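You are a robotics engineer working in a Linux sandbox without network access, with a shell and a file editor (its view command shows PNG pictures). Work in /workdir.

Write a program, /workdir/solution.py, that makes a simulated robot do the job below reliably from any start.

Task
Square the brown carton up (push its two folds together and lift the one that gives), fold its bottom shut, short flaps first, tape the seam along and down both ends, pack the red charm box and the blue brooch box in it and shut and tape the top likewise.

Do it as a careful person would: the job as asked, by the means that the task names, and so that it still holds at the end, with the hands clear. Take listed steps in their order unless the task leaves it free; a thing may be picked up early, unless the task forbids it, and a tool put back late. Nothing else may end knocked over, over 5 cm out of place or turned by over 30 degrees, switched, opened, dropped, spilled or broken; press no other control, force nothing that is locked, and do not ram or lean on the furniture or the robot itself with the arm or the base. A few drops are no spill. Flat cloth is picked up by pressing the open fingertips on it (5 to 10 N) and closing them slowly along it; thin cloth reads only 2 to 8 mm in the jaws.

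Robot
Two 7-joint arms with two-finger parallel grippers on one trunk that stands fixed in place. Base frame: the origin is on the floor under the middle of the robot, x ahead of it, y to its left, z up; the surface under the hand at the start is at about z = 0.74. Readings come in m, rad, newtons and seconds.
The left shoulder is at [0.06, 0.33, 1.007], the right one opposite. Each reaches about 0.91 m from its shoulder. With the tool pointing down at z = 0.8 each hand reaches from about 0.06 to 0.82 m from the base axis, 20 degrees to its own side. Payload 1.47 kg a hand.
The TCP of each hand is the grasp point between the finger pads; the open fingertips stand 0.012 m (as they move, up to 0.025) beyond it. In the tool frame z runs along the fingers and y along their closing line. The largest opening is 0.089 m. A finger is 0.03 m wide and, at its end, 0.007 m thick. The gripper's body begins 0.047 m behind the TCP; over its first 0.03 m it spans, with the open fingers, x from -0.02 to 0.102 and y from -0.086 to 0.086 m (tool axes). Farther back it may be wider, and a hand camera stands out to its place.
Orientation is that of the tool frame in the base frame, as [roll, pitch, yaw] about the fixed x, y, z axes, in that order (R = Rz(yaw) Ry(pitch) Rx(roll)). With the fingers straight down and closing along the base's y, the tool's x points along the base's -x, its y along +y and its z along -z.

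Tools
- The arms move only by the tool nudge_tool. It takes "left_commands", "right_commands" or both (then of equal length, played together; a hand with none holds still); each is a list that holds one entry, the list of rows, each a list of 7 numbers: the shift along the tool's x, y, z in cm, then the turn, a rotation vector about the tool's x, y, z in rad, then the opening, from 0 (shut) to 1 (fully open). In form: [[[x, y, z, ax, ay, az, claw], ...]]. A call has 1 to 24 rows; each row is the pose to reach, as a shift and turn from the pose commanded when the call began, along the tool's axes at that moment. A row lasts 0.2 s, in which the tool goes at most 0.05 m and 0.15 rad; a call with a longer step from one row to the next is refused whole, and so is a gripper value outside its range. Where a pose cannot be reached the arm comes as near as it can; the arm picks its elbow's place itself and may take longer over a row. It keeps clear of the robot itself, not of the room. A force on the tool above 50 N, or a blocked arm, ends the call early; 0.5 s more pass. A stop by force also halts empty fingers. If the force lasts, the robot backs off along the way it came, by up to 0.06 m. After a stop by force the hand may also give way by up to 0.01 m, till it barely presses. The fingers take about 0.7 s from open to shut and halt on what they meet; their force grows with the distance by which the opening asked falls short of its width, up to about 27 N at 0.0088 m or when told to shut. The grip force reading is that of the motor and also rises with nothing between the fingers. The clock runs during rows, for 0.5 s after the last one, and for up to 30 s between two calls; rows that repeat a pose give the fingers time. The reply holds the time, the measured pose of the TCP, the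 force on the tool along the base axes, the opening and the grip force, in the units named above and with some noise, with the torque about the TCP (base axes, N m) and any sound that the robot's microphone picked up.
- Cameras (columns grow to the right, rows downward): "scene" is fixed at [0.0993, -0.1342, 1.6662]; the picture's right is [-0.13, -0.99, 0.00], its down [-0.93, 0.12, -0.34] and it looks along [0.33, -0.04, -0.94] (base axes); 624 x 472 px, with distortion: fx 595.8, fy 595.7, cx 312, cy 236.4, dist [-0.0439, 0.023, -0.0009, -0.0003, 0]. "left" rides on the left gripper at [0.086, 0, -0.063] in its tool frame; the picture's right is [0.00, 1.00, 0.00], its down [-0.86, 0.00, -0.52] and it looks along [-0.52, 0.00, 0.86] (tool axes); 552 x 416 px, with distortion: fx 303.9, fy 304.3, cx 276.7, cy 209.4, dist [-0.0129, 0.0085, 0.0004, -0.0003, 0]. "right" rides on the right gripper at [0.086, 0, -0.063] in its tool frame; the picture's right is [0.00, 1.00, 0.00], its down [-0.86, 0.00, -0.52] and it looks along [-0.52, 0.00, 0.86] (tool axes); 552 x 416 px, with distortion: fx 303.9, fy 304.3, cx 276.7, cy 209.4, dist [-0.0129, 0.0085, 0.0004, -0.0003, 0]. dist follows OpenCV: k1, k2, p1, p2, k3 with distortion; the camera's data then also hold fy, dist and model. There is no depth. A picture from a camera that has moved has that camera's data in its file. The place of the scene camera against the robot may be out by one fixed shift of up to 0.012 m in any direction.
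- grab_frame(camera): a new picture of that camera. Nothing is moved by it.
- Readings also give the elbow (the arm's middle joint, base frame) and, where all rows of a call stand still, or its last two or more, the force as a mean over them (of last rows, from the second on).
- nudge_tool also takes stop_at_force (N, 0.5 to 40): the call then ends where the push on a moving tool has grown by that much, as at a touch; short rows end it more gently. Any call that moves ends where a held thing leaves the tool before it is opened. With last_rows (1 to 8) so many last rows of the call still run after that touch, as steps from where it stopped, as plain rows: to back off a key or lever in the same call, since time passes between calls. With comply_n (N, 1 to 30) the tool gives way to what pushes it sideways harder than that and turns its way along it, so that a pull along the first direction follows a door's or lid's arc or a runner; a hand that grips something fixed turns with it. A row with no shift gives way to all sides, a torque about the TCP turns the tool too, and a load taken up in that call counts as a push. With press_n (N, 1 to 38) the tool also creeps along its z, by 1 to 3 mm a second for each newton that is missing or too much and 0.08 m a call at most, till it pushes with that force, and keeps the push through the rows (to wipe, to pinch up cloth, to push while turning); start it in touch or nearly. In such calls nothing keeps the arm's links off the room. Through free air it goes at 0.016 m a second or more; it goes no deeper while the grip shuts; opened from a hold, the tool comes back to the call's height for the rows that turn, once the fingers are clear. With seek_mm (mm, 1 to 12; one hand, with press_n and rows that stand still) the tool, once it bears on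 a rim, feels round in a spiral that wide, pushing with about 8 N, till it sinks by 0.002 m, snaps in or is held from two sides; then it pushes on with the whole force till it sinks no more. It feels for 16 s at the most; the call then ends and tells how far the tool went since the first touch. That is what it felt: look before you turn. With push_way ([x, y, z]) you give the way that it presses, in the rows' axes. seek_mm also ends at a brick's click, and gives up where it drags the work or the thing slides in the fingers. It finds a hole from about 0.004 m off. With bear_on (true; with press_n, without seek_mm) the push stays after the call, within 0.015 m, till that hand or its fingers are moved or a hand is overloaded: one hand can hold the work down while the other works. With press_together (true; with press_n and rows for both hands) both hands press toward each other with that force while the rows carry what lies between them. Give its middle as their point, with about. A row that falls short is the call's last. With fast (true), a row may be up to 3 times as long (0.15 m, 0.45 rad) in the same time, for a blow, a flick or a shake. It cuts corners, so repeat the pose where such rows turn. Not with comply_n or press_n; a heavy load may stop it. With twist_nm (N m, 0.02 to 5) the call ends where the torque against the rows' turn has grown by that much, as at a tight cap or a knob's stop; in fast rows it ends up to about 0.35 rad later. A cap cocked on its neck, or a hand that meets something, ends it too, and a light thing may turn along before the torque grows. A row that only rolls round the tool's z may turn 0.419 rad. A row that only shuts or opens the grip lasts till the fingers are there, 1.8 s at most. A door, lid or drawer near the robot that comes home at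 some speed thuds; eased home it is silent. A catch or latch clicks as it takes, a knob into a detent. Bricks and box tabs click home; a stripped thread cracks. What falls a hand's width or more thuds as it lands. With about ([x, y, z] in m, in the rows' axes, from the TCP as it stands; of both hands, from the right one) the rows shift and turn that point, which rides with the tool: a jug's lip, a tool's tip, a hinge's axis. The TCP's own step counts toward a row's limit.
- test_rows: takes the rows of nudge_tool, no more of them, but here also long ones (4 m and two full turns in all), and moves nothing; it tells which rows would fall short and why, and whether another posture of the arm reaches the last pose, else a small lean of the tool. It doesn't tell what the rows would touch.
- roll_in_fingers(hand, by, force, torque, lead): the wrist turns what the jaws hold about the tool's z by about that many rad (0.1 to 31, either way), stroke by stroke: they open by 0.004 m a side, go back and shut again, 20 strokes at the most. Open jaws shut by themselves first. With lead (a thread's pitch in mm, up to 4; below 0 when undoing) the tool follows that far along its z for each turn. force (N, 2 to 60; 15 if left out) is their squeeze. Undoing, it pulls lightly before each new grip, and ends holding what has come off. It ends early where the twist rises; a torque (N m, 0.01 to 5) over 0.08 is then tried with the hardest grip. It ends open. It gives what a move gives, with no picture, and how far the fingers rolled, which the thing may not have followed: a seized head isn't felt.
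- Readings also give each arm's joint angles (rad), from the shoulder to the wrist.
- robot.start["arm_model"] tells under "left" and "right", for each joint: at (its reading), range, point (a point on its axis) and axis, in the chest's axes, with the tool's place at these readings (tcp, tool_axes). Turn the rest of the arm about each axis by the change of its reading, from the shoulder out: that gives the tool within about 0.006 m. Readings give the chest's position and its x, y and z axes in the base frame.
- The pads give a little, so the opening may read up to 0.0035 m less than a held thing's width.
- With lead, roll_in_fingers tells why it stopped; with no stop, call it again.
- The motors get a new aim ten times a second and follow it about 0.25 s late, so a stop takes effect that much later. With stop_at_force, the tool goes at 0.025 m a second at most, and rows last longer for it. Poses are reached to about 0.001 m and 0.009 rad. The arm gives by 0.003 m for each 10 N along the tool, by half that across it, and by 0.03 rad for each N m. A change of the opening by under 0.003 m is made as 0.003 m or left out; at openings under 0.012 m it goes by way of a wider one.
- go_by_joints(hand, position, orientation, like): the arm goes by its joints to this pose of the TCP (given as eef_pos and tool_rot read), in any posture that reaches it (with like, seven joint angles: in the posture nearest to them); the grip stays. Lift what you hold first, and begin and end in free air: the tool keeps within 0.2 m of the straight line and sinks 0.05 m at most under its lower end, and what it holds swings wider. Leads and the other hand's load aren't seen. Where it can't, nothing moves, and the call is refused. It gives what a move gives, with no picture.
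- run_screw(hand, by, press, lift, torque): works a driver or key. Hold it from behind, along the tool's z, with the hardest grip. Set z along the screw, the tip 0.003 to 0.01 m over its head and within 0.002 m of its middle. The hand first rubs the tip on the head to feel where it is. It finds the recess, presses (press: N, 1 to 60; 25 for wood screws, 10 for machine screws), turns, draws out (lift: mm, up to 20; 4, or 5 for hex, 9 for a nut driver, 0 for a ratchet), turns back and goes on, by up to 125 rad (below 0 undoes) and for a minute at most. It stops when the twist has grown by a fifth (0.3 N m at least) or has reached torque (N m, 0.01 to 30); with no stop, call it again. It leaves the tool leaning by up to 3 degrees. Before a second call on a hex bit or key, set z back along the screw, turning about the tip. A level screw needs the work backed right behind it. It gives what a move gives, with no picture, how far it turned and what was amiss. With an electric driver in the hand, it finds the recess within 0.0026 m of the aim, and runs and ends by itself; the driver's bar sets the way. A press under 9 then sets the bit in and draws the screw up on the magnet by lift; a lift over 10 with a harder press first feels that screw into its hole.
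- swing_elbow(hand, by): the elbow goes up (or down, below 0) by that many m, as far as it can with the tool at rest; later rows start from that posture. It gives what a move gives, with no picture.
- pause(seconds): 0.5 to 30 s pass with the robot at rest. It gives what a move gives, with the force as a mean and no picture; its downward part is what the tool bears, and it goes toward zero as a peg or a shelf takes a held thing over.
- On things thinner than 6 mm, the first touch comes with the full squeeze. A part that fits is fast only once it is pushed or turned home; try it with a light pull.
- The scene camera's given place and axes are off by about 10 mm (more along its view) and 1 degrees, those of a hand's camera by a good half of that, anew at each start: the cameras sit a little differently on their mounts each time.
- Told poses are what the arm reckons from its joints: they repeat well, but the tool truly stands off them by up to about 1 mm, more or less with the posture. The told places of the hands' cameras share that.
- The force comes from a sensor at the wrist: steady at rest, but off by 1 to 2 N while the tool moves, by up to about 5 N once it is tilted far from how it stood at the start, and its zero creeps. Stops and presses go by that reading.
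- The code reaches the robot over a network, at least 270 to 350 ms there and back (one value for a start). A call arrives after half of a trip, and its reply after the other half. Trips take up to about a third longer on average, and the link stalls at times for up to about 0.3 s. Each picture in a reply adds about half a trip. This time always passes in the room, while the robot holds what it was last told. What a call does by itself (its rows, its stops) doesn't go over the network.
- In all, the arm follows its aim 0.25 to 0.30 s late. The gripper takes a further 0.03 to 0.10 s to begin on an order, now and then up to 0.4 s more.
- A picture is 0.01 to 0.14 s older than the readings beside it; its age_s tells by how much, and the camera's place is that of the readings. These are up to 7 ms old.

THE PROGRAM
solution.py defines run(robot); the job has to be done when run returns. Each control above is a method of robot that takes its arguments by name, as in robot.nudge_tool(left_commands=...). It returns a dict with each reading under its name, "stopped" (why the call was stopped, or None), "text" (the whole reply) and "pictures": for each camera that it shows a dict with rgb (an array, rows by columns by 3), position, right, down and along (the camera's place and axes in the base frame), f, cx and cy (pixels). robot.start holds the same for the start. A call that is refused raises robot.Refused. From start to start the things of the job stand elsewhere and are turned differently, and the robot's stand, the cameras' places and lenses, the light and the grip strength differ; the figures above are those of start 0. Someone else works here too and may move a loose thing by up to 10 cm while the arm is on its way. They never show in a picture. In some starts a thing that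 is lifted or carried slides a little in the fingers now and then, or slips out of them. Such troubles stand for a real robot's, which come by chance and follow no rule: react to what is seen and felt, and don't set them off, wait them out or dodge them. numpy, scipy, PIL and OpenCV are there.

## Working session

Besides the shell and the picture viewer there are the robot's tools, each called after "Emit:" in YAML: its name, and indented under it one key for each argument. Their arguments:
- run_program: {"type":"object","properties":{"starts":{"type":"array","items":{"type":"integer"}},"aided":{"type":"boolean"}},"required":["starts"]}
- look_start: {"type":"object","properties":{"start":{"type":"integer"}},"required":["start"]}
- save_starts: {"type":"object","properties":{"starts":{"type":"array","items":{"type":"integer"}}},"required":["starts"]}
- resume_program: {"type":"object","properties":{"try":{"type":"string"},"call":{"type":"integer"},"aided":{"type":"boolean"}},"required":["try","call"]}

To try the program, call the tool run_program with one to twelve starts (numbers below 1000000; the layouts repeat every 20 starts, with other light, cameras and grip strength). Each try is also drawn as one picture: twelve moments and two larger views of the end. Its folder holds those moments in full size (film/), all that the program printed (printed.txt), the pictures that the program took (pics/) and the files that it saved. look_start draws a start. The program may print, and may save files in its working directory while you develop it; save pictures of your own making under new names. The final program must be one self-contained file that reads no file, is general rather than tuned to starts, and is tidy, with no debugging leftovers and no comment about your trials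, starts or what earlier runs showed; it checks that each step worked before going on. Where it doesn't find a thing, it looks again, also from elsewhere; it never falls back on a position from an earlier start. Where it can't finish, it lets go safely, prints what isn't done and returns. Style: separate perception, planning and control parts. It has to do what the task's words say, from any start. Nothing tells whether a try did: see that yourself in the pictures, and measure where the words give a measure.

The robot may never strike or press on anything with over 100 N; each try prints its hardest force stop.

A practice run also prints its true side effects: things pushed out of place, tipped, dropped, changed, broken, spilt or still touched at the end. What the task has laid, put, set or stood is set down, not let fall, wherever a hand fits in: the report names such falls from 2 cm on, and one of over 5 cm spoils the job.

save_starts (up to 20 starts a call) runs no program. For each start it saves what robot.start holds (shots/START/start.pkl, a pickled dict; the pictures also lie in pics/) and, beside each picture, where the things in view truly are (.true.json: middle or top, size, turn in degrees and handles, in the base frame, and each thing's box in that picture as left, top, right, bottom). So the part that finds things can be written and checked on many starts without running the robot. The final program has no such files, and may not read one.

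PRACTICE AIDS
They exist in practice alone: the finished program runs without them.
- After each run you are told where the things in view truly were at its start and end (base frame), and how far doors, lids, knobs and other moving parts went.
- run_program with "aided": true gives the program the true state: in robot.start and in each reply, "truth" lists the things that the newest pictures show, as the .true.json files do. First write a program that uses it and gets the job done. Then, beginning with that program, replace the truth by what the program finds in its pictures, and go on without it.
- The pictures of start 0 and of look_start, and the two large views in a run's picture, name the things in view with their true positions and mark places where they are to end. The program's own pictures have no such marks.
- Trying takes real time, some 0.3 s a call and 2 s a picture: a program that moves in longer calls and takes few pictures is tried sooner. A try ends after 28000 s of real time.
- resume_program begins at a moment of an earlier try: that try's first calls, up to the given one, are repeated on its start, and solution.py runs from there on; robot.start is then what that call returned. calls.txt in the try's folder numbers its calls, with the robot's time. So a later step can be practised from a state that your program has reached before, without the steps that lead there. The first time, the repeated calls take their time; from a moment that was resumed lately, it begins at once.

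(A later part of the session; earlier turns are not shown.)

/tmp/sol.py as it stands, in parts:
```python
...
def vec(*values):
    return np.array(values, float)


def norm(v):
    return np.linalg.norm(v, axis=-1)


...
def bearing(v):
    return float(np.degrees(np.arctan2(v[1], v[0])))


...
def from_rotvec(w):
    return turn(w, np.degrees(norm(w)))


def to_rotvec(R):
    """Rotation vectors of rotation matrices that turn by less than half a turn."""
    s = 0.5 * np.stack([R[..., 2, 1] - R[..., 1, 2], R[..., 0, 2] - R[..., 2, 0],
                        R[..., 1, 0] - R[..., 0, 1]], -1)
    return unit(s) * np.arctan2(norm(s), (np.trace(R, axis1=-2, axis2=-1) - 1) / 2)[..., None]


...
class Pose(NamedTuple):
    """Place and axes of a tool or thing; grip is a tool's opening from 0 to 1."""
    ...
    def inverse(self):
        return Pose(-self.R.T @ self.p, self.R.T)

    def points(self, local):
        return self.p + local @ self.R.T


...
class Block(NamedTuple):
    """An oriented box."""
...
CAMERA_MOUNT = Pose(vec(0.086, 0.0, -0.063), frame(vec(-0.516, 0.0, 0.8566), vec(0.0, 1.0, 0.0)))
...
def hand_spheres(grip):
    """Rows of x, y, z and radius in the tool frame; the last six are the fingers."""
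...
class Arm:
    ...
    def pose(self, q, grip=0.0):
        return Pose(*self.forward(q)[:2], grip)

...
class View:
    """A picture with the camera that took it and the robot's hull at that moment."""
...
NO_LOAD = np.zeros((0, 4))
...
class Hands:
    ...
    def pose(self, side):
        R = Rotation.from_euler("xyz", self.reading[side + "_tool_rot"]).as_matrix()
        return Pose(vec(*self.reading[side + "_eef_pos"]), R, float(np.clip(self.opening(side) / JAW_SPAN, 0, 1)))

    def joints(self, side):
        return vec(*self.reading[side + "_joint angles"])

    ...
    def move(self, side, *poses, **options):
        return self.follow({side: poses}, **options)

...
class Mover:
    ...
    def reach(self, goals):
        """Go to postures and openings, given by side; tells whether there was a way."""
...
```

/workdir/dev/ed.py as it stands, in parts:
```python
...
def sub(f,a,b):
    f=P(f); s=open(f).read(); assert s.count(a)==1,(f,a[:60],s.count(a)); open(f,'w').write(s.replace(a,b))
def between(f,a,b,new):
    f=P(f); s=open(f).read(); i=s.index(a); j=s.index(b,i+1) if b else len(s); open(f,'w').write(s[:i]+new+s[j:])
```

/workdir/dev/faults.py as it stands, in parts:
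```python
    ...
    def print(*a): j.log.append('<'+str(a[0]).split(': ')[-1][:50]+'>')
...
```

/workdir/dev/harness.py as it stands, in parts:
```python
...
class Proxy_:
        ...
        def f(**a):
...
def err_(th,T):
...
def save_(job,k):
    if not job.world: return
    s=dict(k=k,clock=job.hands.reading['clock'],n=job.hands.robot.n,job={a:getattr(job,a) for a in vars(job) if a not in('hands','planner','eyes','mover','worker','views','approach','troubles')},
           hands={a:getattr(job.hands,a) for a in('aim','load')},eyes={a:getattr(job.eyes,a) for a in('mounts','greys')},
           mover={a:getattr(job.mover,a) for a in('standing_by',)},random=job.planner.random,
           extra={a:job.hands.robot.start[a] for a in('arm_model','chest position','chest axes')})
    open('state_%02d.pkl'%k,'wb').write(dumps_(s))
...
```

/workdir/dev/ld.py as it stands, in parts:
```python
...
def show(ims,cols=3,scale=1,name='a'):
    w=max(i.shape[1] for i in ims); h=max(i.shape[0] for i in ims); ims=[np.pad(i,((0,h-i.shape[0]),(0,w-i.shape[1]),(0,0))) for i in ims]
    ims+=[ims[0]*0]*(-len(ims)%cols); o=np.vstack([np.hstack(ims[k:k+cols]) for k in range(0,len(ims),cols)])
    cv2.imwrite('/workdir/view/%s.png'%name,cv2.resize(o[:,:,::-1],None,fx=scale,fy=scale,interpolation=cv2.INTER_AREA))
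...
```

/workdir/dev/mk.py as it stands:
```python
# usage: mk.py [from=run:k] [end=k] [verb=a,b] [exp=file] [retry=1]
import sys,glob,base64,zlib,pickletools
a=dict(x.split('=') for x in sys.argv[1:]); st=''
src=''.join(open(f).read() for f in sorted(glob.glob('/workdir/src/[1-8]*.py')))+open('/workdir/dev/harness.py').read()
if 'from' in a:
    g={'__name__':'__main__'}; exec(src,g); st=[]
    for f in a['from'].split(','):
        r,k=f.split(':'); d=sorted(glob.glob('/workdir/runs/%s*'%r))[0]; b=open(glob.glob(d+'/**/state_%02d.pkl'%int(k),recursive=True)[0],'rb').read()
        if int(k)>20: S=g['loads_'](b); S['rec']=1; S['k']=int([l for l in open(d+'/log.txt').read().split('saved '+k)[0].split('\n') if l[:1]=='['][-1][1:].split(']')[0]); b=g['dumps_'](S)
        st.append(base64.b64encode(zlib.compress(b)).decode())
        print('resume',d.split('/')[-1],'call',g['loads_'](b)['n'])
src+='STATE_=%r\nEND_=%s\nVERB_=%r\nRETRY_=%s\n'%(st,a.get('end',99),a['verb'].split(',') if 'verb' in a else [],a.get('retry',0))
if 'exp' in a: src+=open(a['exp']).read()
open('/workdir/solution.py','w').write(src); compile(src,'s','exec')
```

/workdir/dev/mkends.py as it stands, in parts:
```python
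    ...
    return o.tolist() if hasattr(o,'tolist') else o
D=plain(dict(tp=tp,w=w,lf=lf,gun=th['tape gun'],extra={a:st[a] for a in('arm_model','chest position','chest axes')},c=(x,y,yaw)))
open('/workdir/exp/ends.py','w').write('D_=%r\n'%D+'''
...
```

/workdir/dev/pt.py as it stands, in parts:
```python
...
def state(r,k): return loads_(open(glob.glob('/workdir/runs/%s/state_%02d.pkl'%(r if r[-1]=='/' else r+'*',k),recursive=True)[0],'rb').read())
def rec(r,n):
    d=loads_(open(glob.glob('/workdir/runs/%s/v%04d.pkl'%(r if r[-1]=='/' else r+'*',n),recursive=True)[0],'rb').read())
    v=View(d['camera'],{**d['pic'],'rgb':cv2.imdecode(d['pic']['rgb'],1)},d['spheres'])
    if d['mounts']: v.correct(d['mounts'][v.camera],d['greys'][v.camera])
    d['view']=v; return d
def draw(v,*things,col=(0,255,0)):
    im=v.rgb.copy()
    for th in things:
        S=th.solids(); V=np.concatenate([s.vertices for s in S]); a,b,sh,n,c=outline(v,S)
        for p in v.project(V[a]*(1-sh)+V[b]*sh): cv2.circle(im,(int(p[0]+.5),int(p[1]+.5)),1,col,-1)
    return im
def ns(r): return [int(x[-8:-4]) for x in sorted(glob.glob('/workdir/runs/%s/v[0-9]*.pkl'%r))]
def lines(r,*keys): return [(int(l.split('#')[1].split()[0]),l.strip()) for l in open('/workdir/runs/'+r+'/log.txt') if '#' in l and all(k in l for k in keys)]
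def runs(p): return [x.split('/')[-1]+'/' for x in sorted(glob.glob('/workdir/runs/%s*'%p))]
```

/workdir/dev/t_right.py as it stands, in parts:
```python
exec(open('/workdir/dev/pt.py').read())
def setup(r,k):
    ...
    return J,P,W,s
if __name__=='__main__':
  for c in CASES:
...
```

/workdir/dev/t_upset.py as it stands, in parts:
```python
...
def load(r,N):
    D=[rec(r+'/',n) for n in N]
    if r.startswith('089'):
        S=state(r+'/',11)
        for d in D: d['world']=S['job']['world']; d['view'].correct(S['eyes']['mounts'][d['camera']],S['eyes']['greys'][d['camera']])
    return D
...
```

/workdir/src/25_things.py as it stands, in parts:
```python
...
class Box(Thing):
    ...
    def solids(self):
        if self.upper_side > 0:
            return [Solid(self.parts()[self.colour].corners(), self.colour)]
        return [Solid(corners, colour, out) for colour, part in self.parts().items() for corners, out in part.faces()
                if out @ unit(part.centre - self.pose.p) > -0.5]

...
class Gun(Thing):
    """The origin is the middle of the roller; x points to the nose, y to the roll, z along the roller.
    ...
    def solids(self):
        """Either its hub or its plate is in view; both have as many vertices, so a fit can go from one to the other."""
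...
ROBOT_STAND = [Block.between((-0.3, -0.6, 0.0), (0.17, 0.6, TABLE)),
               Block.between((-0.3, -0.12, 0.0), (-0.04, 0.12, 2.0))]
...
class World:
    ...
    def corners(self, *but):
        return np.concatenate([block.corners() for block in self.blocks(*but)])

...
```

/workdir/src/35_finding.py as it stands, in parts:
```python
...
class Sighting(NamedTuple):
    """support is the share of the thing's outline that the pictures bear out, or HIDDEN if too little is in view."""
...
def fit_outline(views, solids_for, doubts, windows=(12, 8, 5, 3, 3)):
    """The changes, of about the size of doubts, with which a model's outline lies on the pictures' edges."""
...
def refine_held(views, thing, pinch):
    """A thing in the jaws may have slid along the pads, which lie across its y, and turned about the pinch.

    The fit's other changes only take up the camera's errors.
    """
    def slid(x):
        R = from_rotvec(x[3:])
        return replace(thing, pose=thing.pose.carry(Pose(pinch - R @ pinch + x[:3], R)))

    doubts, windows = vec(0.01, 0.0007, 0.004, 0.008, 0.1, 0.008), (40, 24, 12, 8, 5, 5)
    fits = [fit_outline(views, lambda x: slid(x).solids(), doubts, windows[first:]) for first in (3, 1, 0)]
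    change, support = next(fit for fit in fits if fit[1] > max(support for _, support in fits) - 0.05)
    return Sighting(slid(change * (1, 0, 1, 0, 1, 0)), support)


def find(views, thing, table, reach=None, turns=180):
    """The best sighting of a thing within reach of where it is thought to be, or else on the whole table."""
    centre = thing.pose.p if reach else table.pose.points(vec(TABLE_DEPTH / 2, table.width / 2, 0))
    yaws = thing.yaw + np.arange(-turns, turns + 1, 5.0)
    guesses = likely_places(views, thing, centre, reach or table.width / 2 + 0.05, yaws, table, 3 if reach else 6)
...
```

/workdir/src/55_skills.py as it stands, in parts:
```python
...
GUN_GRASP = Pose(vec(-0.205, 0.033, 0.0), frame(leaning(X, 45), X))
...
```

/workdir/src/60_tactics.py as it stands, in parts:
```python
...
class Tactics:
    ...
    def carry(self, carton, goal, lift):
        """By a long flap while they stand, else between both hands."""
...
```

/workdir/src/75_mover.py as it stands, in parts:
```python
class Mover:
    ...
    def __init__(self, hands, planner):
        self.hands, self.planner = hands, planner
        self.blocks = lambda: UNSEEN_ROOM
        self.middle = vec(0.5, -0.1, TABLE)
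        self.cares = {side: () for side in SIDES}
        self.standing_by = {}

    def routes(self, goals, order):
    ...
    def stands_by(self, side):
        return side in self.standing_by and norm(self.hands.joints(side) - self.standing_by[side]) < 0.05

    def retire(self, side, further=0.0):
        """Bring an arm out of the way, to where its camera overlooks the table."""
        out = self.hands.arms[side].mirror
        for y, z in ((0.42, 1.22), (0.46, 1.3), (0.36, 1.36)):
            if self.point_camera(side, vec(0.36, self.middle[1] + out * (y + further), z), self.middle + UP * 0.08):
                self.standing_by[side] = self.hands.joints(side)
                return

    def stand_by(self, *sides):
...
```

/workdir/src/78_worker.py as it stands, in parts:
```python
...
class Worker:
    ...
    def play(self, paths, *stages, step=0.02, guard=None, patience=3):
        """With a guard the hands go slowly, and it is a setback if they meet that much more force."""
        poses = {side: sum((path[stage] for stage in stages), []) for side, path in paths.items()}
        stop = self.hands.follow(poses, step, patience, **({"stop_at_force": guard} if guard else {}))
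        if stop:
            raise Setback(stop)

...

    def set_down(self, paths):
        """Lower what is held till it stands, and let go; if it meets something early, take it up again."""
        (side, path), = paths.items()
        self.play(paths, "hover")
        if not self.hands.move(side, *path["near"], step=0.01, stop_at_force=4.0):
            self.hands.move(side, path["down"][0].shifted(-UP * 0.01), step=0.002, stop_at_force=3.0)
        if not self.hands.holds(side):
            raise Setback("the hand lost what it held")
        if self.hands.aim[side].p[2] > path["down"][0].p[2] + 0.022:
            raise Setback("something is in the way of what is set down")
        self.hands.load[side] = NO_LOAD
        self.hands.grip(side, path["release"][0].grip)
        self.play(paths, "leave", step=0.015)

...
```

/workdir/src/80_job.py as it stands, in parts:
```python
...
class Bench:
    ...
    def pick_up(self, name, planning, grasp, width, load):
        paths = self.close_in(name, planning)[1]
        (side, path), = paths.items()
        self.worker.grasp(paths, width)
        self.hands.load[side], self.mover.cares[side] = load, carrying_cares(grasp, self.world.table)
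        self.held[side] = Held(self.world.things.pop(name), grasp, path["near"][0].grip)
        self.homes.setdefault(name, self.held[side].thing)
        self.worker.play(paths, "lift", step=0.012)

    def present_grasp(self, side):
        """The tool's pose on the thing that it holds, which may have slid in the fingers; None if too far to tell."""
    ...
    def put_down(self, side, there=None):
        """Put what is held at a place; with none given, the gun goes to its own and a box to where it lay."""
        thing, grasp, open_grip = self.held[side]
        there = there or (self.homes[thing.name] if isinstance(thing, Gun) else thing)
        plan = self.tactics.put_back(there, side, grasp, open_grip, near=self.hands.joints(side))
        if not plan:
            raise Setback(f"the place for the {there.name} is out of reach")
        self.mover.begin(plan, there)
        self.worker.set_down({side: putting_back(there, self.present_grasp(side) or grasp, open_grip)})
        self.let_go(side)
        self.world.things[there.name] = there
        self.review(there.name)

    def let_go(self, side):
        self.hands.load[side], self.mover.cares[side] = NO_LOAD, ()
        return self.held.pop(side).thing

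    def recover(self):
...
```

```bash
cd /workdir && grep -h "held tape gun" runs/0[6-9]*/log.txt runs/10*/log.txt | awk '{$1="";print}' | python3 -c "
import sys,re,numpy as np
R=[]
for l in sys.stdin:
    m=re.findall(r'-?\d+\.?\d*',l.split('err')[0]); R.append(list(map(float,m)))
R=np.array(R); print(len(R),'support',np.percentile(R[:,0],(0,5,50,95)),'\nx',np.percentile(R[:,1],(0,2,10,50,90,98,100)),'\nz',np.percentile(R[:,3],(0,2,10,50,90,98,100)),'\nrot',np.percentile(R[:,5],(0,2,10,50,90,98,100)))
"; grep "held tape gun" runs/0[6-9]*/log.txt runs/10*/log.txt | python3 -c "
import sys,re
for l in sys.stdin:
    m=re.findall(r'-?\d+\.?\d*',l.split('held')[1].split('err')[0])
    if abs(float(m[5]))>4: print(l.replace('runs/','').replace('/log.txt:','').replace('held tape gun','').strip()[:130])
" | head -30; sed -n '/^def outline/,/^def fit_outline/p' src/35_finding.py; grep -n "^GUN_GRASP" -A2 src/*.py | cut -d: -f3-; grep -n "return \[Solid(disc" -A4 src/25_things.py | tail -4; nproc
```

```text
179 support [0.02 0.44 0.57 0.71] 
x [-12.    -2.44   0.     2.     5.    20.16  46.  ] 
z [-130.    -98.44  -30.2    -7.     -2.      1.      4.  ] 
rot [-2.5000e+00 -1.3440e+00 -2.0000e-02  1.3000e+00  6.3200e+00  1.8072e+01
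  2.8300e+01]
062_start55   #237  s0.77 d [  2.   0. -36.] [0.  8.1 0. ] err -0,3,-2/-4.5
062_start55   #313  s0.60 d [  3.  -0. -36.] [ 0.  8. -0.] err 1,1,-3/0.9
091_start103   #730  s0.66 d [  5.   0. -23.] [-0.   4.8 -0. ] err -0,1,-2/-10.0
093_start144   #786  s0.65 d [  8.   0. -23.] [-0.   5.6  0. ] err 1,1,1/0.4
097_start201   #322  s0.62 d [  3.  -0. -98.] [-0.  17.2 -0. ] err 0,2,0/0.4
097_start201   #650  s0.04 d [  0.   0. -19.] [-0.   4.6 -0. ] err -20,-40,99/-38.2
097_start201   #691  s0.04 d [ -0.   0. -17.] [-0.   4.1  0. ] err -21,-35,102/-36.4
097_start201   #734  s0.06 d [ -0.   0. -30.] [ 0.   7.5 -0. ] err -17,-24,102/-17.3
097_start202   #253  s0.61 d [ 31.  -0. -33.] [ 0.   5.6 -0. ] err -1,3,-2/-11.8
097_start202   #265  s0.61 d [ 28.   0. -39.] [-0.   8.1 -0. ] err 1,-1,-0/-0.6
097_start203   #235  s0.59 d [ -1.   0. -48.] [-0.   6.1 -0. ] err 1,1,-1/-0.1
097_start203   #698  s0.64 d [ 14.   0. -41.] [-0.   8.4 -0. ] err 3,0,-3/0.4
097_start204   #672  s0.61 d [ 14.   0. -30.] [ 0.   7.2 -0. ] err 2,0,-0/0.5
097_start208   #258  s0.60 d [ 12.   0. -45.] [ 0.  9. -0.] err 1,-1,0/-2.1
097_start208   #270  s0.64 d [ 13.   0. -42.] [0.  7.6 0. ] err 0,2,-0/0.8
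097_start208   #736  s0.72 d [-12.   0. -99.] [-0.  21.6  0. ] err 0,1,-1/0.3
097_start210   #325  s0.71 d [ -3.   0. -99.] [ 0.  21.2  0. ] err 0,2,-1/1.0
097_start215   #251  s0.66 d [ 11.   0. -18.] [-0.   4.3 -0. ] err 0,0,-1/-4.2
097_start215   #646  s0.63 d [ -10.    0. -130.] [ 0.  28.3  0. ] err 1,-1,1/-0.8
097_start215   #662  s0.70 d [  8.   0. -94.] [ 0.  17.2  0. ] err -0,1,1/0.4
102_start165   #800  s0.52 d [  0.   0. -27.] [0. 6. 0.] err 0,2,-2/0.9
102_start165   #908  s0.59 d [  3.   0. -19.] [ 0.   4.6 -0. ] err 1,1,-2/-7.0
102_start165   #967  s0.52 d [  3.   0. -31.] [ 0.   7.3 -0. ] err 1,0,-1/0.1
102_start167   #1010  s0.48 d [  4.   0. -25.] [-0.   5.8  0. ] err 2,1,0/0.4
102_start179   #253  s0.57 d [  6.   0. -23.] [ 0.   4.6 -0. ] err -1,3,-2/-11.9
102_start201   #336  s0.62 d [  3.   0. -97.] [ 0.  17.5 -0. ] err 1,1,1/1.1
102_start210   #325  s0.67 d [  6.   0. -99.] [ 0.  18.8  0. ] err 0,3,-1/1.0
102_start211   #661  s0.43 d [ 46.  -0. -65.] [ 0.  11.4 -0. ] err 1,-2,4/8.4
102_start211   #674  s0.62 d [ 44.   0. -94.] [-0.  16.1  0. ] err 0,1,-1/0.9
def outline(view, solids):
    """Points along the solids' outline in a view: two vertex numbers, share, outward normal, colour."""
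    vertices = np.concatenate([solid.vertices for solid in solids])
    pixels, depths = np.float32(view.project(vertices)), (vertices - view.pose.p) @ view.pose.R[:, 2]
    covered = {solid.colour: np.zeros(view.clear.shape, np.uint8) for solid in solids}
    rows, first = [], 0
    for solid in solids:
        own = slice(first, first + len(solid.vertices))
        ring, first = first + cv2.convexHull(pixels[own], returnPoints=False)[:, 0], own.stop
        if depths[own].min() < 0.02 or not solid.shows_to(view.pose.p):
            continue
        cv2.fillConvexPoly(covered[solid.colour], np.int32(pixels[ring] * 16), 1, cv2.LINE_8, 4)
        for a, b in zip(ring, np.roll(ring, -1)):
            dx, dy = pixels[b] - pixels[a]
            count = int(np.hypot(dx, dy) / 6 + 0.6) * bool(solid.colour)
            rows += [(a, b, (k + 0.5) / count, dy, -dx, list(covered).index(solid.colour)) for k in range(count)]
    rows = np.array(rows).reshape(-1, 6)
    a, b, share, normals = rows[:, 0].astype(int), rows[:, 1].astype(int), rows[:, 2:3], unit(rows[:, 3:5])
    colours = np.array(list(covered))[rows[:, 5].astype(int)]
    at = view.project(vertices[a] * (1 - share) + vertices[b] * share)
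    keep = np.minimum(view.sample(view.clear, at + 5 * normals), view.sample(view.clear, at - 5 * normals)) > 0.99
    for colour, mask in covered.items():
        outside = view.sample(mask, at + 2.2 * normals) + view.sample(mask, at + 5 * normals) == 0
        keep &= outside | (colours != colour) & bool(colour)
    return a[keep], b[keep], share[keep], normals[keep], colours[keep]


def nearest_edges(view, at, normals, colours, window):
    """How many pixels outward the colour really ends, and how clearly."""
    offsets = np.arange(-window - 4, window + 4.1, 0.5)
    pixels = at[:, None] + normals[:, None] * offsets[:, None]
    tangents = normals[:, None, ::-1] * (1, -1)
    rgb = 1 + sum(view.sample(view.soft, pixels + k * tangents) for k in (-1.5, 0, 1.5)) / 3
    like = np.zeros(pixels.shape[:2])
    for colour in set(colours):
        like[colours == colour] = view.sample(view.likeness(colour), pixels[colours == colour])
    change, usual = rgb[:, 10:-6] - rgb[:, 6:-10], rgb[:, 8:-8]
    lighter = (change * unit(usual)).sum(-1)
    strength = np.hypot(norm(change - lighter[..., None] * unit(usual)), 0.2 * lighter) / norm(usual)
    inside = np.maximum.reduce([like[:, k:k - 16] for k in (0, 2, 4)])
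    outside = np.maximum(like[:, 13:-3], like[:, 15:-1])
    visible = view.sample(view.clear, pixels[:, 8:-8] + 3 * normals[:, None])
    clarity = strength * inside * visible * (1 - 0.85 * outside)
    peak = (clarity / (1 + (offsets[8:-8] / (1.5 * window)) ** 2)).argmax(1)
    near = strength * (np.abs(np.arange(strength.shape[1]) - peak[:, None]) <= 3)
    near = np.maximum(near - 0.6 * near.max(1, keepdims=True), 0) + 1e-12
    return near @ offsets[8:-8] / near.sum(1), np.clip(clarity[np.arange(len(peak)), peak] / 0.03, 0, 1)


def fit_outline(views, solids_for, doubts, windows=(12, 8, 5, 3, 3)):
GUN_GRASP = Pose(vec(-0.205, 0.033, 0.0), frame(leaning(X, 45), X))
src/55_skills.py-11-
src/55_skills.py-12-
222-                Solid(Block.between(HANDLE_LOW, HANDLE_HIGH, self.pose).corners(), "red")]
223-
224-    def marks(self):
225-        def mark(colour, local, above, weight):
2
```

```bash
cd /workdir; cat > dev/t_held.py <<'E'
# fit the held gun in pictures of plain runs: t_held.py run/pic ...
exec(open('/workdir/dev/pt.py').read())
def plain(a):
    r,n=a.split('/'); f=glob.glob('/workdir/runs/%s/pics/%s_right.png'%(r,n))[0]; d=json.load(open(f[:-3]+'json')); d['rgb']=cv2.imread(f)[...,::-1]
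    cam=Pose(vec(*d['position']),Rotation.from_matrix(np.column_stack([d['right'],d['down'],d['along']])).as_matrix()); tool=cam.carry(CAMERA_MOUNT.inverse())
    s=hand_spheres(0.25); v=View('right',d,np.c_[tool.points(s[:,:3]),s[:,3]])
    return v,Gun(tool.carry(GUN_GRASP.inverse())),tool
if __name__=='__main__':
    ims=[]
    for a in sys.argv[1:]:
        v,g,tool=plain(a); r=refine_held([v],g,GUN_GRASP.p); gr=r.thing.pose.inverse().carry(tool); palm=vec(0,0,-.1)
        print(a,'s%.2f'%r.support,'pinch',((gr.p-GUN_GRASP.p)*1000).round(0),'turn %.1f'%np.degrees(to_rotvec(g.pose.R.T@r.thing.pose.R))[1],'palm %.0f'%(1000*norm(gr.points(palm)-GUN_GRASP.points(palm))))
        im=draw(v,r.thing); cv2.putText(im,a,(2,22),0,.8,(0,255,255),2); ims.append(im)
    show(ims,5,0.6,'held')
E
ls runs/111_start245/pics | grep right.png | tail -2; ls runs/110_start244/pics | grep right.png | awk -F_ '$1>240 && $1<380' | tr '\n' ' '; n=$(ls runs/111_start245/pics | grep right.png | tail -1 | cut -d_ -f1); python3 dev/t_held.py 110_start245/271 110_start245/332 111_start245/$n 108_start240/600 108_start240/615 108_start240/657 108_start240/670 108_start240/694 108_start240/760 108_start243/612
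```

```text
348_right.png
252_right.png 258_right.png 262_right.png 279_right.png 338_right.png 350_right.png 360_right.png 365_right.png 110_start245/271 s0.66 pinch [-4.  0. 17.] turn 8.9 palm 15
110_start245/332 s0.72 pinch [-5. -0. 16.] turn 13.4 palm 20
111_start245/348 s0.49 pinch [-3. -0. 10.] turn 27.2 palm 41
108_start240/600 s0.80 pinch [6. 0. 3.] turn 16.6 palm 23
108_start240/615 s0.72 pinch [8. 0. 4.] turn 19.1 palm 26
108_start240/657 s0.64 pinch [12. -0.  9.] turn 7.4 palm 3
108_start240/670 s0.20 pinch [  9.   0. -15.] turn 0.1 palm 18
108_start240/694 s0.67 pinch [10. -0. 14.] turn 0.6 palm 16
108_start240/760 s0.12 pinch [ 1.  0. -3.] turn -2.1 palm 4
108_start243/612 s0.54 pinch [-1.  0.  2.] turn -0.3 palm 3
```

View /workdir/view/held.png

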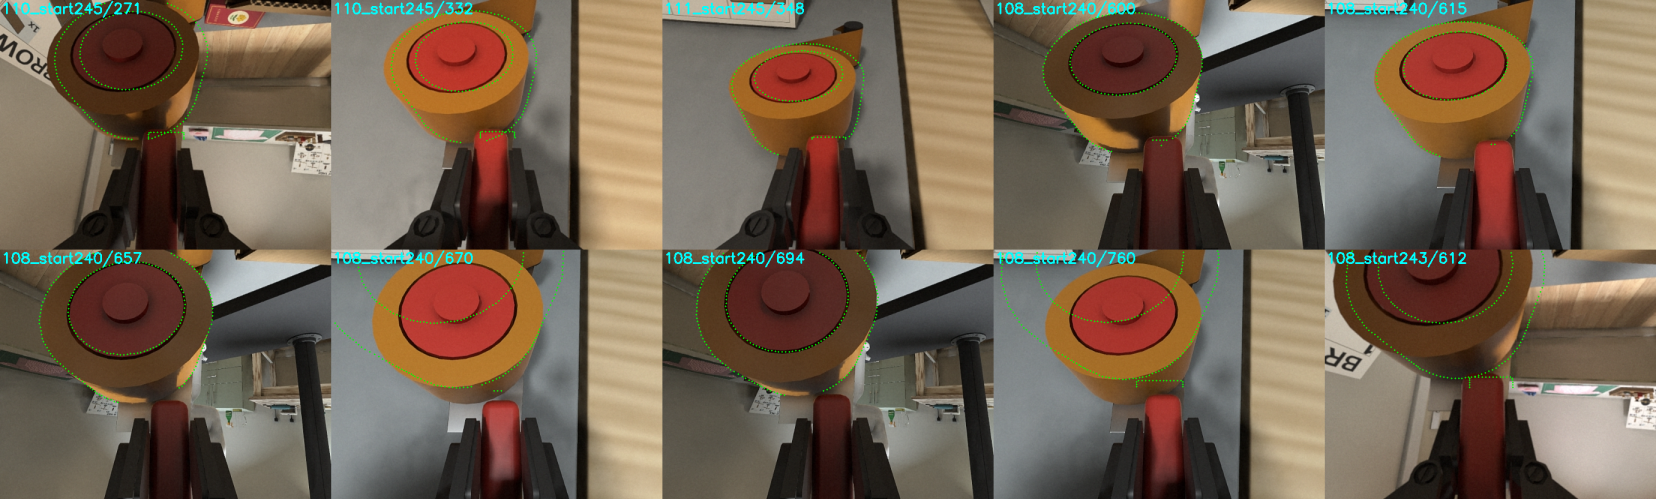

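```bash
cd /workdir && cat dev/ed.py; cat > dev/t_held2.py <<'E'
# refine_held on all harness views of held things (+ some plain pictures); prints summary, saves results under argv[1]
exec(open('/workdir/dev/t_held.py').read().split("if __name__")[0])
out={}; t0=time.time()
for r in runs('09[1-9]')+runs('10[2-7]')+runs('062'):
    if not os.path.exists('/workdir/runs/'+r+'log.txt'): continue
    for n,l in lines(r,' held ',' err '):
        try: d=rec(r,n); th,g,_=d['held'][d['camera']]
        except Exception: continue
        th=replace(th,pose=d['tools'][d['camera']].carry(g.inverse())); s=refine_held([d['view']],th,g.p); e=err_(s.thing,d['T'])
        out[r+str(n)]=(th.name,s.support,np.degrees(to_rotvec(th.pose.R.T@s.thing.pose.R))[1],np.nan if e=='?' else norm(vec(*map(float,e.split('/')[0].split(',')))))
for a in '110_start245/271 110_start245/332 111_start245/348 108_start240/600 108_start240/657 108_start240/670 108_start240/694 108_start240/760'.split():
    v,g,tool=plain(a); s=refine_held([v],g,GUN_GRASP.p); out[a]=(g.name,s.support,np.degrees(to_rotvec(g.pose.R.T@s.thing.pose.R))[1],np.nan)
pickle.dump(out,open('/tmp/held_%s.pkl'%sys.argv[1],'wb'))
for k in('gun','box'):
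    A=np.array([v[1:] for v in out.values() if k in v[0]]); print(k,len(A),'weak',(A[:,0]<.3).sum(),'err',np.nanpercentile(A[A[:,0]>=.3,2],(50,90,100)),'%.0fs'%(time.time()-t0))
if sys.argv[2:]:
    old=pickle.load(open('/tmp/held_%s.pkl'%sys.argv[2],'rb'))
    for k,v in out.items():
        if abs(v[2]-old[k][2])>1.5: print(k,v[0],vec(*old[k][1:]).round(2),'->',vec(*v[1:]).round(2))
E
python3 dev/t_held2.py old
```

```text
import glob,os
def P(f):
    return '/workdir/'+f if os.path.exists('/workdir/'+f) else glob.glob('/workdir/src/%s*'%f)[0]
def sub(f,a,b):
    f=P(f); s=open(f).read(); assert s.count(a)==1,(f,a[:60],s.count(a)); open(f,'w').write(s.replace(a,b))
def between(f,a,b,new):
    f=P(f); s=open(f).read(); i=s.index(a); j=s.index(b,i+1) if b else len(s); open(f,'w').write(s[:i]+new+s[j:])
gun 181 weak 6 err [3.   4.69 7.81] 19s
box 75 weak 3 err [2.236 4.123 5.916] 19s
```

```bash
cd /workdir && python3 - <<'E'
exec(open('dev/ed.py').read())
between('35','''    def slid(x):
        R = from_rotvec(x[3:])''','''    return Sighting(slid(change''','''    def slid(x):
        R = from_rotvec(x[3:])
        return replace(thing, pose=thing.pose.carry(Pose(pinch - R @ pinch + x[:3], R)))

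    def fitted(widest, droop):
        start = vec(0, 0, 0, 0, np.radians(droop), 0)
        windows = [window for window in (40, 24, 12, 8, 5, 5) if window <= widest]
        change, support = fit_outline(views, lambda x: slid(start + x).solids(), doubts, windows)
        return start + change, support

    doubts = vec(0.01, 0.0007, 0.004, 0.008, 0.1, 0.008)
    fits = [fitted(8, 0)] + [fitted(widest, droop) for droop in (0, 10, -10, 20, -20, 30) for widest in (24, 40)]
    change, support = next(fit for fit in fits if fit[1] > max(support for _, support in fits) - 0.05)
''')
E
python3 dev/t_held2.py new old; grep -n "^def box_taking" -A8 src/55_skills.py | cut -d- -f2-
```

```text
gun 181 weak 4 err [3.   4.69 7.81] 72s
box 75 weak 3 err [ 2.449  4.68  15.684] 72s
093_start144/606 blue box [0.14 0.41 0.  ] -> [ 0.17 -5.06 31.46]
094_start142/463 red box [ 0.11 -3.56  7.55] -> [ 0.2  20.   17.15]
097_start201/474 red box [0.92 0.1  1.41] -> [ 0.97 -2.33  3.32]
097_start201/770 tape gun [  0.02  -0.38 127.15] -> [  0.09 -18.27 136.26]
097_start210/455 red box [0.89 2.28 1.  ] -> [ 0.98 -5.95  7.07]
097_start211/555 red box [0.83 1.64 2.  ] -> [ 0.96 27.35 15.52]
099_start200/472 blue box [0.86 1.86 4.12] -> [ 1.   -1.36  2.83]
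102_start200/560 red box [ 0.83 -2.63  1.  ] -> [ 1.   30.01 15.68]
102_start210/250 tape gun [0.53 0.96 4.24] -> [ 0.55 -0.82  5.74]
062_start60/414 red box [ 0.89 -0.3   2.24] -> [ 1.   -3.35  5.2 ]
108_start240/657 tape gun [0.64 7.38  nan] -> [0.74 5.03  nan]
108_start240/670 tape gun [0.2  0.05  nan] -> [0.78 4.59  nan]
108_start240/760 tape gun [ 0.12 -2.11   nan] -> [ 0.74 11.94   nan]
269:def box_taking(box, end):
    hold = box_grasp(box)
    around = hold.gripping(1.0)
    return located(level_frame(box, box.pose.p[2], end), hover=[around.shifted(UP * 0.08)], near=[around],
                   lift=[hold.shifted(UP * 0.02), hold.shifted(UP * 0.09)])


def box_sliding(box, there, lean, roll):
    """Press a fingertip on a box and slide it; the hand leans the way that it goes."""
```

```bash
cd /workdir && python3 - <<'E'
exec(open('dev/ed.py').read())
sub('35','''    doubts = vec(0.01, 0.0007, 0.004, 0.008, 0.1, 0.008)
    fits = [fitted(8, 0)] + [fitted(widest, droop) for droop in (0, 10, -10, 20, -20, 30) for widest in (24, 40)]
''','''    doubts, fits = vec(0.01, 0.0007, 0.004, 0.008, 0.1, 0.008), []
    for droop in (0, 10, -10, 20, -20, 30):
        if all(support < 0.5 for _, support in fits):
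            fits += [fitted(widest, droop) for widest in (8, 24, 40)]
''')
sub('78','''    def set_down(self, paths):
        """Lower what is held till it stands, and let go; if it meets something early, take it up again."""
''','''    def set_down(self, paths, firm=False):
        """Lower what is held till it stands, and let go; if it meets something early, take it up again.

        Set down firmly, a thing that hangs askew in the fingers is righted by the table.
        """
''')
sub('78','''step=0.01, stop_at_force=4.0):
            self.hands.move(side, path["down"]''','''step=0.01, stop_at_force=10.0 if firm else 4.0):
            self.hands.move(side, path["down"]''')
sub('80','''self.present_grasp(side) or grasp, open_grip)})''','''self.present_grasp(side) or grasp, open_grip)}, firm=True)''')
sub('80','''        self.worker.play(paths, "lift", step=0.012)
''','''        self.worker.play(paths, "lift", step=0.012)
        self.mover.lifted[side] = self.hands.joints(side)
''')
sub('80','''        self.hands.load[side], self.mover.cares[side] = NO_LOAD, ()
''','''        self.hands.load[side], self.mover.cares[side] = NO_LOAD, ()
        self.mover.lifted.pop(side, None)
''')
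sub('75','''        self.standing_by = {}
''','''        self.standing_by, self.lifted = {}, {}
''')
sub('75','''        return side in self.standing_by and norm(self.hands.joints(side) - self.standing_by[side]) < 0.05
''','''        postures = [known[side] for known in (self.standing_by, self.lifted) if side in known]
        return any(norm(self.hands.joints(side) - q) < 0.05 for q in postures)
''')
sub('75','''        """Bring an arm out of the way, to where its camera overlooks the table."""
''','''        """Bring an arm out of the way, to where its camera overlooks the table.

        A load, which may slip, waits low over the place where it was lifted.
        """
        if side in self.lifted and not further and self.reach({side: (self.lifted[side], self.hands.aim[side].grip)}):
            return
''')
E
python3 dev/t_held2.py new old; grep -n "set_down(\|stand_by(\|retire(" src/*.py | cut -c1-130; awk 'length>120' src/*.py
cat > exp/saves.py <<'E'
def PRE_(job,R):
    rc0=job.recover; cnt=[20]
    def recover():
        cnt[0]+=1; save_(job,cnt[0]); print('   #%d saved %d'%(R.n,cnt[0])); return rc0()
    type(job).recover=lambda s:recover()
E
python3 dev/mk.py end=9 retry=1 exp=exp/saves.py
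```

```text
gun 181 weak 4 err [3.   4.69 7.81] 23s
box 75 weak 3 err [2.236 4.123 5.916] 23s
093_start144/606 blue box [0.14 0.41 0.  ] -> [ 0.17 -5.06 31.46]
094_start142/463 red box [ 0.11 -3.56  7.55] -> [ 0.2  20.   17.15]
097_start201/770 tape gun [  0.02  -0.38 127.15] -> [  0.09 -18.27 136.26]
108_start240/670 tape gun [0.2  0.05  nan] -> [0.78 4.59  nan]
108_start240/760 tape gun [ 0.12 -2.11   nan] -> [ 0.74 11.94   nan]
src/75_mover.py:50:    def retire(self, side, further=0.0):
src/75_mover.py:63:    def stand_by(self, *sides):
src/75_mover.py:67:                self.retire(side)
src/75_mover.py:75:                self.retire(side, further)
src/78_worker.py:95:    def set_down(self, paths, firm=False):
src/80_job.py:55:        self.mover.stand_by()
src/80_job.py:65:            self.mover.stand_by(side)
src/80_job.py:87:        self.mover.stand_by()
src/80_job.py:184:            self.mover.stand_by(other(side))
src/80_job.py:197:        self.worker.set_down({side: putting_back(there, self.present_grasp(side) or grasp, open_grip)}, firm=Tru
src/80_job.py:303:            self.mover.retire("left")
src/80_job.py:332:        self.mover.stand_by("left")
src/80_job.py:351:        self.mover.stand_by()
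src/80_job.py:436:        self.worker.set_down({side: packing(self.carton, box, grasp, *self.berth_way)})
src/80_job.py:445:        self.mover.stand_by()
```

Emit:
run_program:
  starts: [259,245]
  aided: true

```text
start 259: the program ran to its end; ended at 539 s after 239 calls; force stops 0; side effects: none; picture: runs/112_start259/film.png
truly, at the start (base frame, m): brown carton middle [0.44, -0.206, 0.742], turned -83.0 degrees; red charm box middle [0.503, 0.003, 0.755], turned 86.0 degrees; brown carton inside top [0.395, -0.211, 0.818], turned -83.0 degrees; blue brooch box middle [0.375, 0.026, 0.757], turned 56.0 degrees; brown carton back bottom flap middle [0.37, -0.365, 0.751], turned to 0.0 degrees (shut 90.0, open 0.0); brown carton right bottom flap middle [0.377, -0.395, 0.744], turned to -0.0 degrees (shut 90.0, open 0.0); brown carton back wall middle [0.458, -0.354, 0.751], turned to 178.0 degrees (shut 90.0, open 0.0); brown carton right wall middle [0.462, -0.384, 0.744], turned to 2.0 degrees (shut 90.0, open 0.0); brown carton left top flap middle [0.52, -0.165, 0.748], turned to 0.0 degrees (shut 90.0, open 0.0); brown carton left wall middle [0.436, -0.176, 0.748], turned to 2.0 degrees (shut 90.0, open 0.0); red tape gun middle [0.446, -0.53, 0.769], turned -1.0 degrees; brown carton back top flap middle [0.546, -0.343, 0.751], turned to 0.0 degrees (shut 90.0, open 0.0); brown carton front bottom flap middle [0.351, -0.216, 0.742], turned to 0.0 degrees (shut 90.0, open 0.0); brown carton right top flap middle [0.546, -0.374, 0.744], turned to -0.0 degrees (shut 90.0, open 0.0); brown carton left bottom flap middle [0.352, -0.186, 0.748], turned to 0.0 degrees (shut 90.0, open 0.0); brown carton front top flap middle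 [0.528, -0.195, 0.742], turned to 0.0 degrees (shut 90.0, open 0.0)
truly, at the end (base frame, m): brown carton middle [0.319, -0.22, 0.866], turned -81.0 degrees; red charm box middle [0.749, 0.078, 0.755], turned 84.0 degrees; brown carton inside top [0.395, -0.208, 0.911], turned -81.0 degrees; blue brooch box middle [0.361, 0.118, 0.757], turned 84.0 degrees; brown carton right bottom flap middle [0.408, -0.283, 0.93], turned to 63.2 degrees (shut 90.0, open 0.0); brown carton left bottom flap middle [0.383, -0.142, 0.926], turned to 70.9 degrees (shut 90.0, open 0.0); brown carton right wall middle [0.412, -0.317, 0.866], turned to 87.4 degrees (shut 90.0, open 0.0); brown carton front bottom flap middle [0.318, -0.22, 0.955], turned to -1.0 degrees (shut 90.0, open 0.0); brown carton left wall middle [0.379, -0.106, 0.866], turned to 87.4 degrees (shut 90.0, open 0.0); brown carton back bottom flap middle [0.473, -0.203, 0.955], turned to -1.5 degrees (shut 90.0, open 0.0); red tape gun middle [0.446, -0.53, 0.769], turned -1.0 degrees
truly, parts that move: brown carton back bottom flap turns from 90 (shut) to 0 (open) degrees: 0 at the start, -1.5 to 0 on the way, -1.5 at the end; brown carton right bottom flap turns from 90 (shut) to 0 (open) degrees: -0 at the start, -0 to 122.5 on the way, 63.2 at the end; brown carton back wall turns from 90 (shut) to 0 (open) degrees: 178 at the start, 45 to 178 on the way, 92.6 at the end; brown carton right wall turns from 90 (shut) to 0 (open) degrees: 2 at the start, 2 to 135 on the way, 87.4 at the end; brown carton left top flap turns from 90 (shut) to 0 (open) degrees: 0 at the start, 0 to 0 on the way, -0 at the end; brown carton left wall turns from 90 (shut) to 0 (open) degrees: 2 at the start, 2 to 135 on the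 way, 87.4 at the end; brown carton back top flap turns from 90 (shut) to 0 (open) degrees: 0 at the start, 0 to 0.8 on the way, 0.6 at the end; brown carton front bottom flap turns from 90 (shut) to 0 (open) degrees: 0 at the start, -1 to 0 on the way, -1 at the end
Could not fold the bottom's long flaps yet: the hands have no room at the carton
Could not fold the bottom's long flaps yet: the hands have no room at the carton
Could not fold the bottom's long flaps yet: the hands have no room at the carton
Could not fold the bottom's long flaps yet: the hands have no room at the carton
Could not fold the bottom's long flaps yet: the hands have no room at the carton
end #239 t=443 real 918

start 245: the program ran to its end; ended at 700 s after 382 calls; force stops 0; side effects: none; picture: runs/112_start245/film.png
truly, at the start (base frame, m): brown carton middle [0.524, 0.029, 0.742], turned -59.0 degrees; red charm box middle [0.627, 0.24, 0.755], turned 77.0 degrees; brown carton inside top [0.486, 0.006, 0.818], turned -59.0 degrees; blue brooch box middle [0.431, 0.202, 0.757], turned -111.0 degrees; brown carton back bottom flap middle [0.524, -0.145, 0.751], turned to 0.0 degrees (shut 90.0, open 0.0); brown carton front bottom flap middle [0.448, -0.016, 0.742], turned to 0.0 degrees (shut 90.0, open 0.0); brown carton left bottom flap middle [0.436, 0.012, 0.748], turned to 0.0 degrees (shut 90.0, open 0.0); brown carton back wall middle [0.601, -0.1, 0.751], turned to 178.0 degrees (shut 90.0, open 0.0); brown carton left wall middle [0.509, 0.055, 0.748], turned to 2.0 degrees (shut 90.0, open 0.0); brown carton left top flap middle [0.582, 0.098, 0.748], turned to 0.0 degrees (shut 90.0, open 0.0); brown carton back top flap middle [0.677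, -0.055, 0.751], turned to 0.0 degrees (shut 90.0, open 0.0); brown carton front top flap middle [0.601, 0.074, 0.742], turned to 0.0 degrees (shut 90.0, open 0.0); red tape gun middle [0.563, -0.372, 0.769], turned 6.0 degrees; carton leaflet middle [0.864, -0.096, 0.873], turned -89.0 degrees
truly, at the end (base frame, m): brown carton middle [0.541, -0.026, 0.792], turned -169.0 degrees; red charm box middle [0.627, 0.24, 0.755], turned 77.0 degrees; brown carton inside top [0.527, 0.05, 0.748], turned -169.0 degrees; blue brooch box middle [0.431, 0.202, 0.757], turned -111.0 degrees; brown carton back top flap middle [0.507, 0.124, 0.881], turned to 0.4 degrees (shut 90.0, open 0.0); brown carton right top flap middle [0.419, 0.029, 0.877], turned to 0.0 degrees (shut 90.0, open 0.0); brown carton left top flap middle [0.629, 0.069, 0.877], turned to 0.0 degrees (shut 90.0, open 0.0); brown carton back wall middle [0.507, 0.124, 0.792], turned to 92.6 degrees (shut 90.0, open 0.0); brown carton front top flap middle [0.541, -0.026, 0.881], turned to 0.5 degrees (shut 90.0, open 0.0); brown carton right wall middle [0.419, 0.03, 0.792], turned to 87.4 degrees (shut 90.0, open 0.0)
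truly, parts that move: brown carton back bottom flap turns from 90 (shut) to 0 (open) degrees: 0 at the start, -1 to 90.7 on the way, 90.3 at the end; brown carton front bottom flap turns from 90 (shut) to 0 (open) degrees: 0 at the start, -2.5 to 90.3 on the way, 90.2 at the end; brown carton left bottom flap turns from 90 (shut) to 0 (open) degrees: 0 at the start, 0 to 128.1 on the way, 90 at the end; brown carton back wall turns from 90 (shut) to 0 (open) degrees: 178 at the start, 45 to 178 on the way, 92.6 at the end; brown carton left wall turns from 90 (shut) to 0 (open) degrees: 2 at the start, 2 to 135 on the way, 87.4 at the end; brown carton left top flap turns from 90 (shut) to 0 (open) degrees: 0 at the start, 0 to 0 on the way, 0 at the end; brown carton back top flap turns from 90 (shut) to 0 (open) degrees: 0 at the start, -0.6 to 0.5 on the way, 0.4 at the end; brown carton front top flap turns from 90 (shut) to 0 (open) degrees: 0 at the start, 0 to 2.1 on the way, 0.5 at the end
end #382 t=698 real 1180
```

```bash
cd /workdir; grep "held\|saved" runs/112_start245/log.txt | cut -c1-120; cat > /tmp/c259.py <<'E'
exec(open('/workdir/dev/pt.py').read())
WS=pickle.load(open('/workdir/dev/worlds.pkl','rb'))
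W=state('112_start259/',4)['job']['world']
print('table',W.table.pose.p,bearing(W.table.pose.R[:,0]),W.table.width,'| ref',WS[19][0][0][0],WS[19][0][2])
for b in W.fixtures[len(ROBOT_STAND):-3]: print('leaflet',b.corners().min(0),b.corners().max(0))
for b in WS[19][1]: b=Block(*b); print('ref    ',b.corners().min(0),b.corners().max(0))
V=[rec('112_start259/',n) for n in ns('112_start259')[:11]]
show([d['view'].rgb for d in V],6,0.45,'s259')
E
python3 /tmp/c259.py; sed -n '/^def matched_rays/,/^def table_tint/p' src/*.py | head -75; grep -n "^LEAFLET_SIZE\|^TABLE_DEPTH" src/*.py
```

```text
   #242 held tape gun s0.53 d [ 1.  0. -6.] [-0.   1.7  0. ] err -0,-1,-1/-11.4
   #297 held tape gun s0.45 d [2. 0. 0.] [-0.  -1.2 -0. ] err 2,0,-1/0.1
table [ 0.232 -0.522  0.   ] -6.000000000000001 0.6950000000000006 | ref [ 0.222 -0.617  0.   ] 0.7900000000000007
leaflet [ 0.641 -0.485  0.71 ] [ 0.899 -0.041  1.005]
leaflet [ 0.74  -0.484  0.74 ] [ 0.89  -0.055  0.939]
ref     [ 0.641 -0.485  0.71 ] [ 0.902 -0.041  1.005]
ref     [ 0.74  -0.484  0.74 ] [ 0.892 -0.055  0.939]
def matched_rays(views):
    """Pairs of rays that meet in a feature: both views' numbers and the directions in their own axes."""
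    sift, found, pairs = cv2.SIFT_create(1500, contrastThreshold=0.02, enable_precise_upscale=True), [], []
    for view in views:
        keys, marks = sift.detectAndCompute(cv2.cvtColor(view.rgb, cv2.COLOR_RGB2GRAY), view.clear.astype(np.uint8))
        enough = len(keys) > 10
        found.append(enough and (view.rays([k.pt for k in keys]), np.sqrt(marks / marks.sum(1, keepdims=True))))
    for i, j in itertools.combinations([k for k, f in enumerate(found) if f], 2):
        (rays_i, marks_i), (rays_j, marks_j) = found[i], found[j]
        base = views[j].told.p - views[i].told.p
        if norm(base) < 0.05:
            continue
        planes = unit(np.cross(base, rays_i @ views[i].told.R.T))
        unlike = np.sqrt(np.maximum(2 - 2 * marks_i @ marks_j.T, 0))
        unlike[np.abs(planes @ views[j].told.R @ rays_j.T) > 0.09] = 2
        order = np.argpartition(unlike, 1, axis=1)[:, :2]
        best, second = np.take_along_axis(unlike, order, 1).T
        mutual = unlike.argmin(0)[order[:, 0]] == np.arange(len(order))
        pairs += [(i, j, rays_i[k], rays_j[order[k, 0]])
                  for k in np.flatnonzero(mutual & (best < 0.75 * second) & (best < 0.5))]
    return [np.array(column) for column in zip(*pairs)]


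def calibrate(views):
    """Each camera's true place on its mount, such that the features of all views line up."""
    cameras = sorted({view.camera for view in views})
    doubt = np.array([vec(0.008, 0.008, 0.008, 0.014, 0.014, 0.014) * (1.0 if name == "scene" else 0.55)
                      for name in cameras])
    pairs = matched_rays(views)

    def corrections(x):
        return {name: Pose(row[:3], from_rotvec(row[3:])) for name, row in zip(cameras, x.reshape(-1, 6) * doubt)}

    def misses(x):
        fixes = corrections(x)
        poses = [view.told.carry(fixes[view.camera]) for view in views]
        p, R = np.array([pose.p for pose in poses]), np.array([pose.R for pose in poses])
        i, j, a, b = pairs
        a, b, base = np.einsum("nij,nj->ni", R[i], a), np.einsum("nij,nj->ni", R[j], b), p[j] - p[i]
        return (np.cross(a, b) * base).sum(1) / np.hypot(norm(np.cross(base, a)), norm(np.cross(base, b)))

    x = np.zeros(doubt.size)
    if not pairs or len(pairs[0]) < 150:
        return corrections(x)
    for scale in (0.03, 0.015, 0.007, 0.004, 0.002, 0.002):
        weight = 1 / (1 + (misses(x) / scale) ** 2) / (3 * scale)
        x = least_squares(lambda y: np.r_[misses(y) * weight, y], x, max_nfev=4).x
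    return corrections(x)


def table_tint(views):
src/25_things.py:14:LEAFLET_SIZE = vec(0.195, 0.42, 0.265)
src/25_things.py:15:TABLE_DEPTH = 0.62
```

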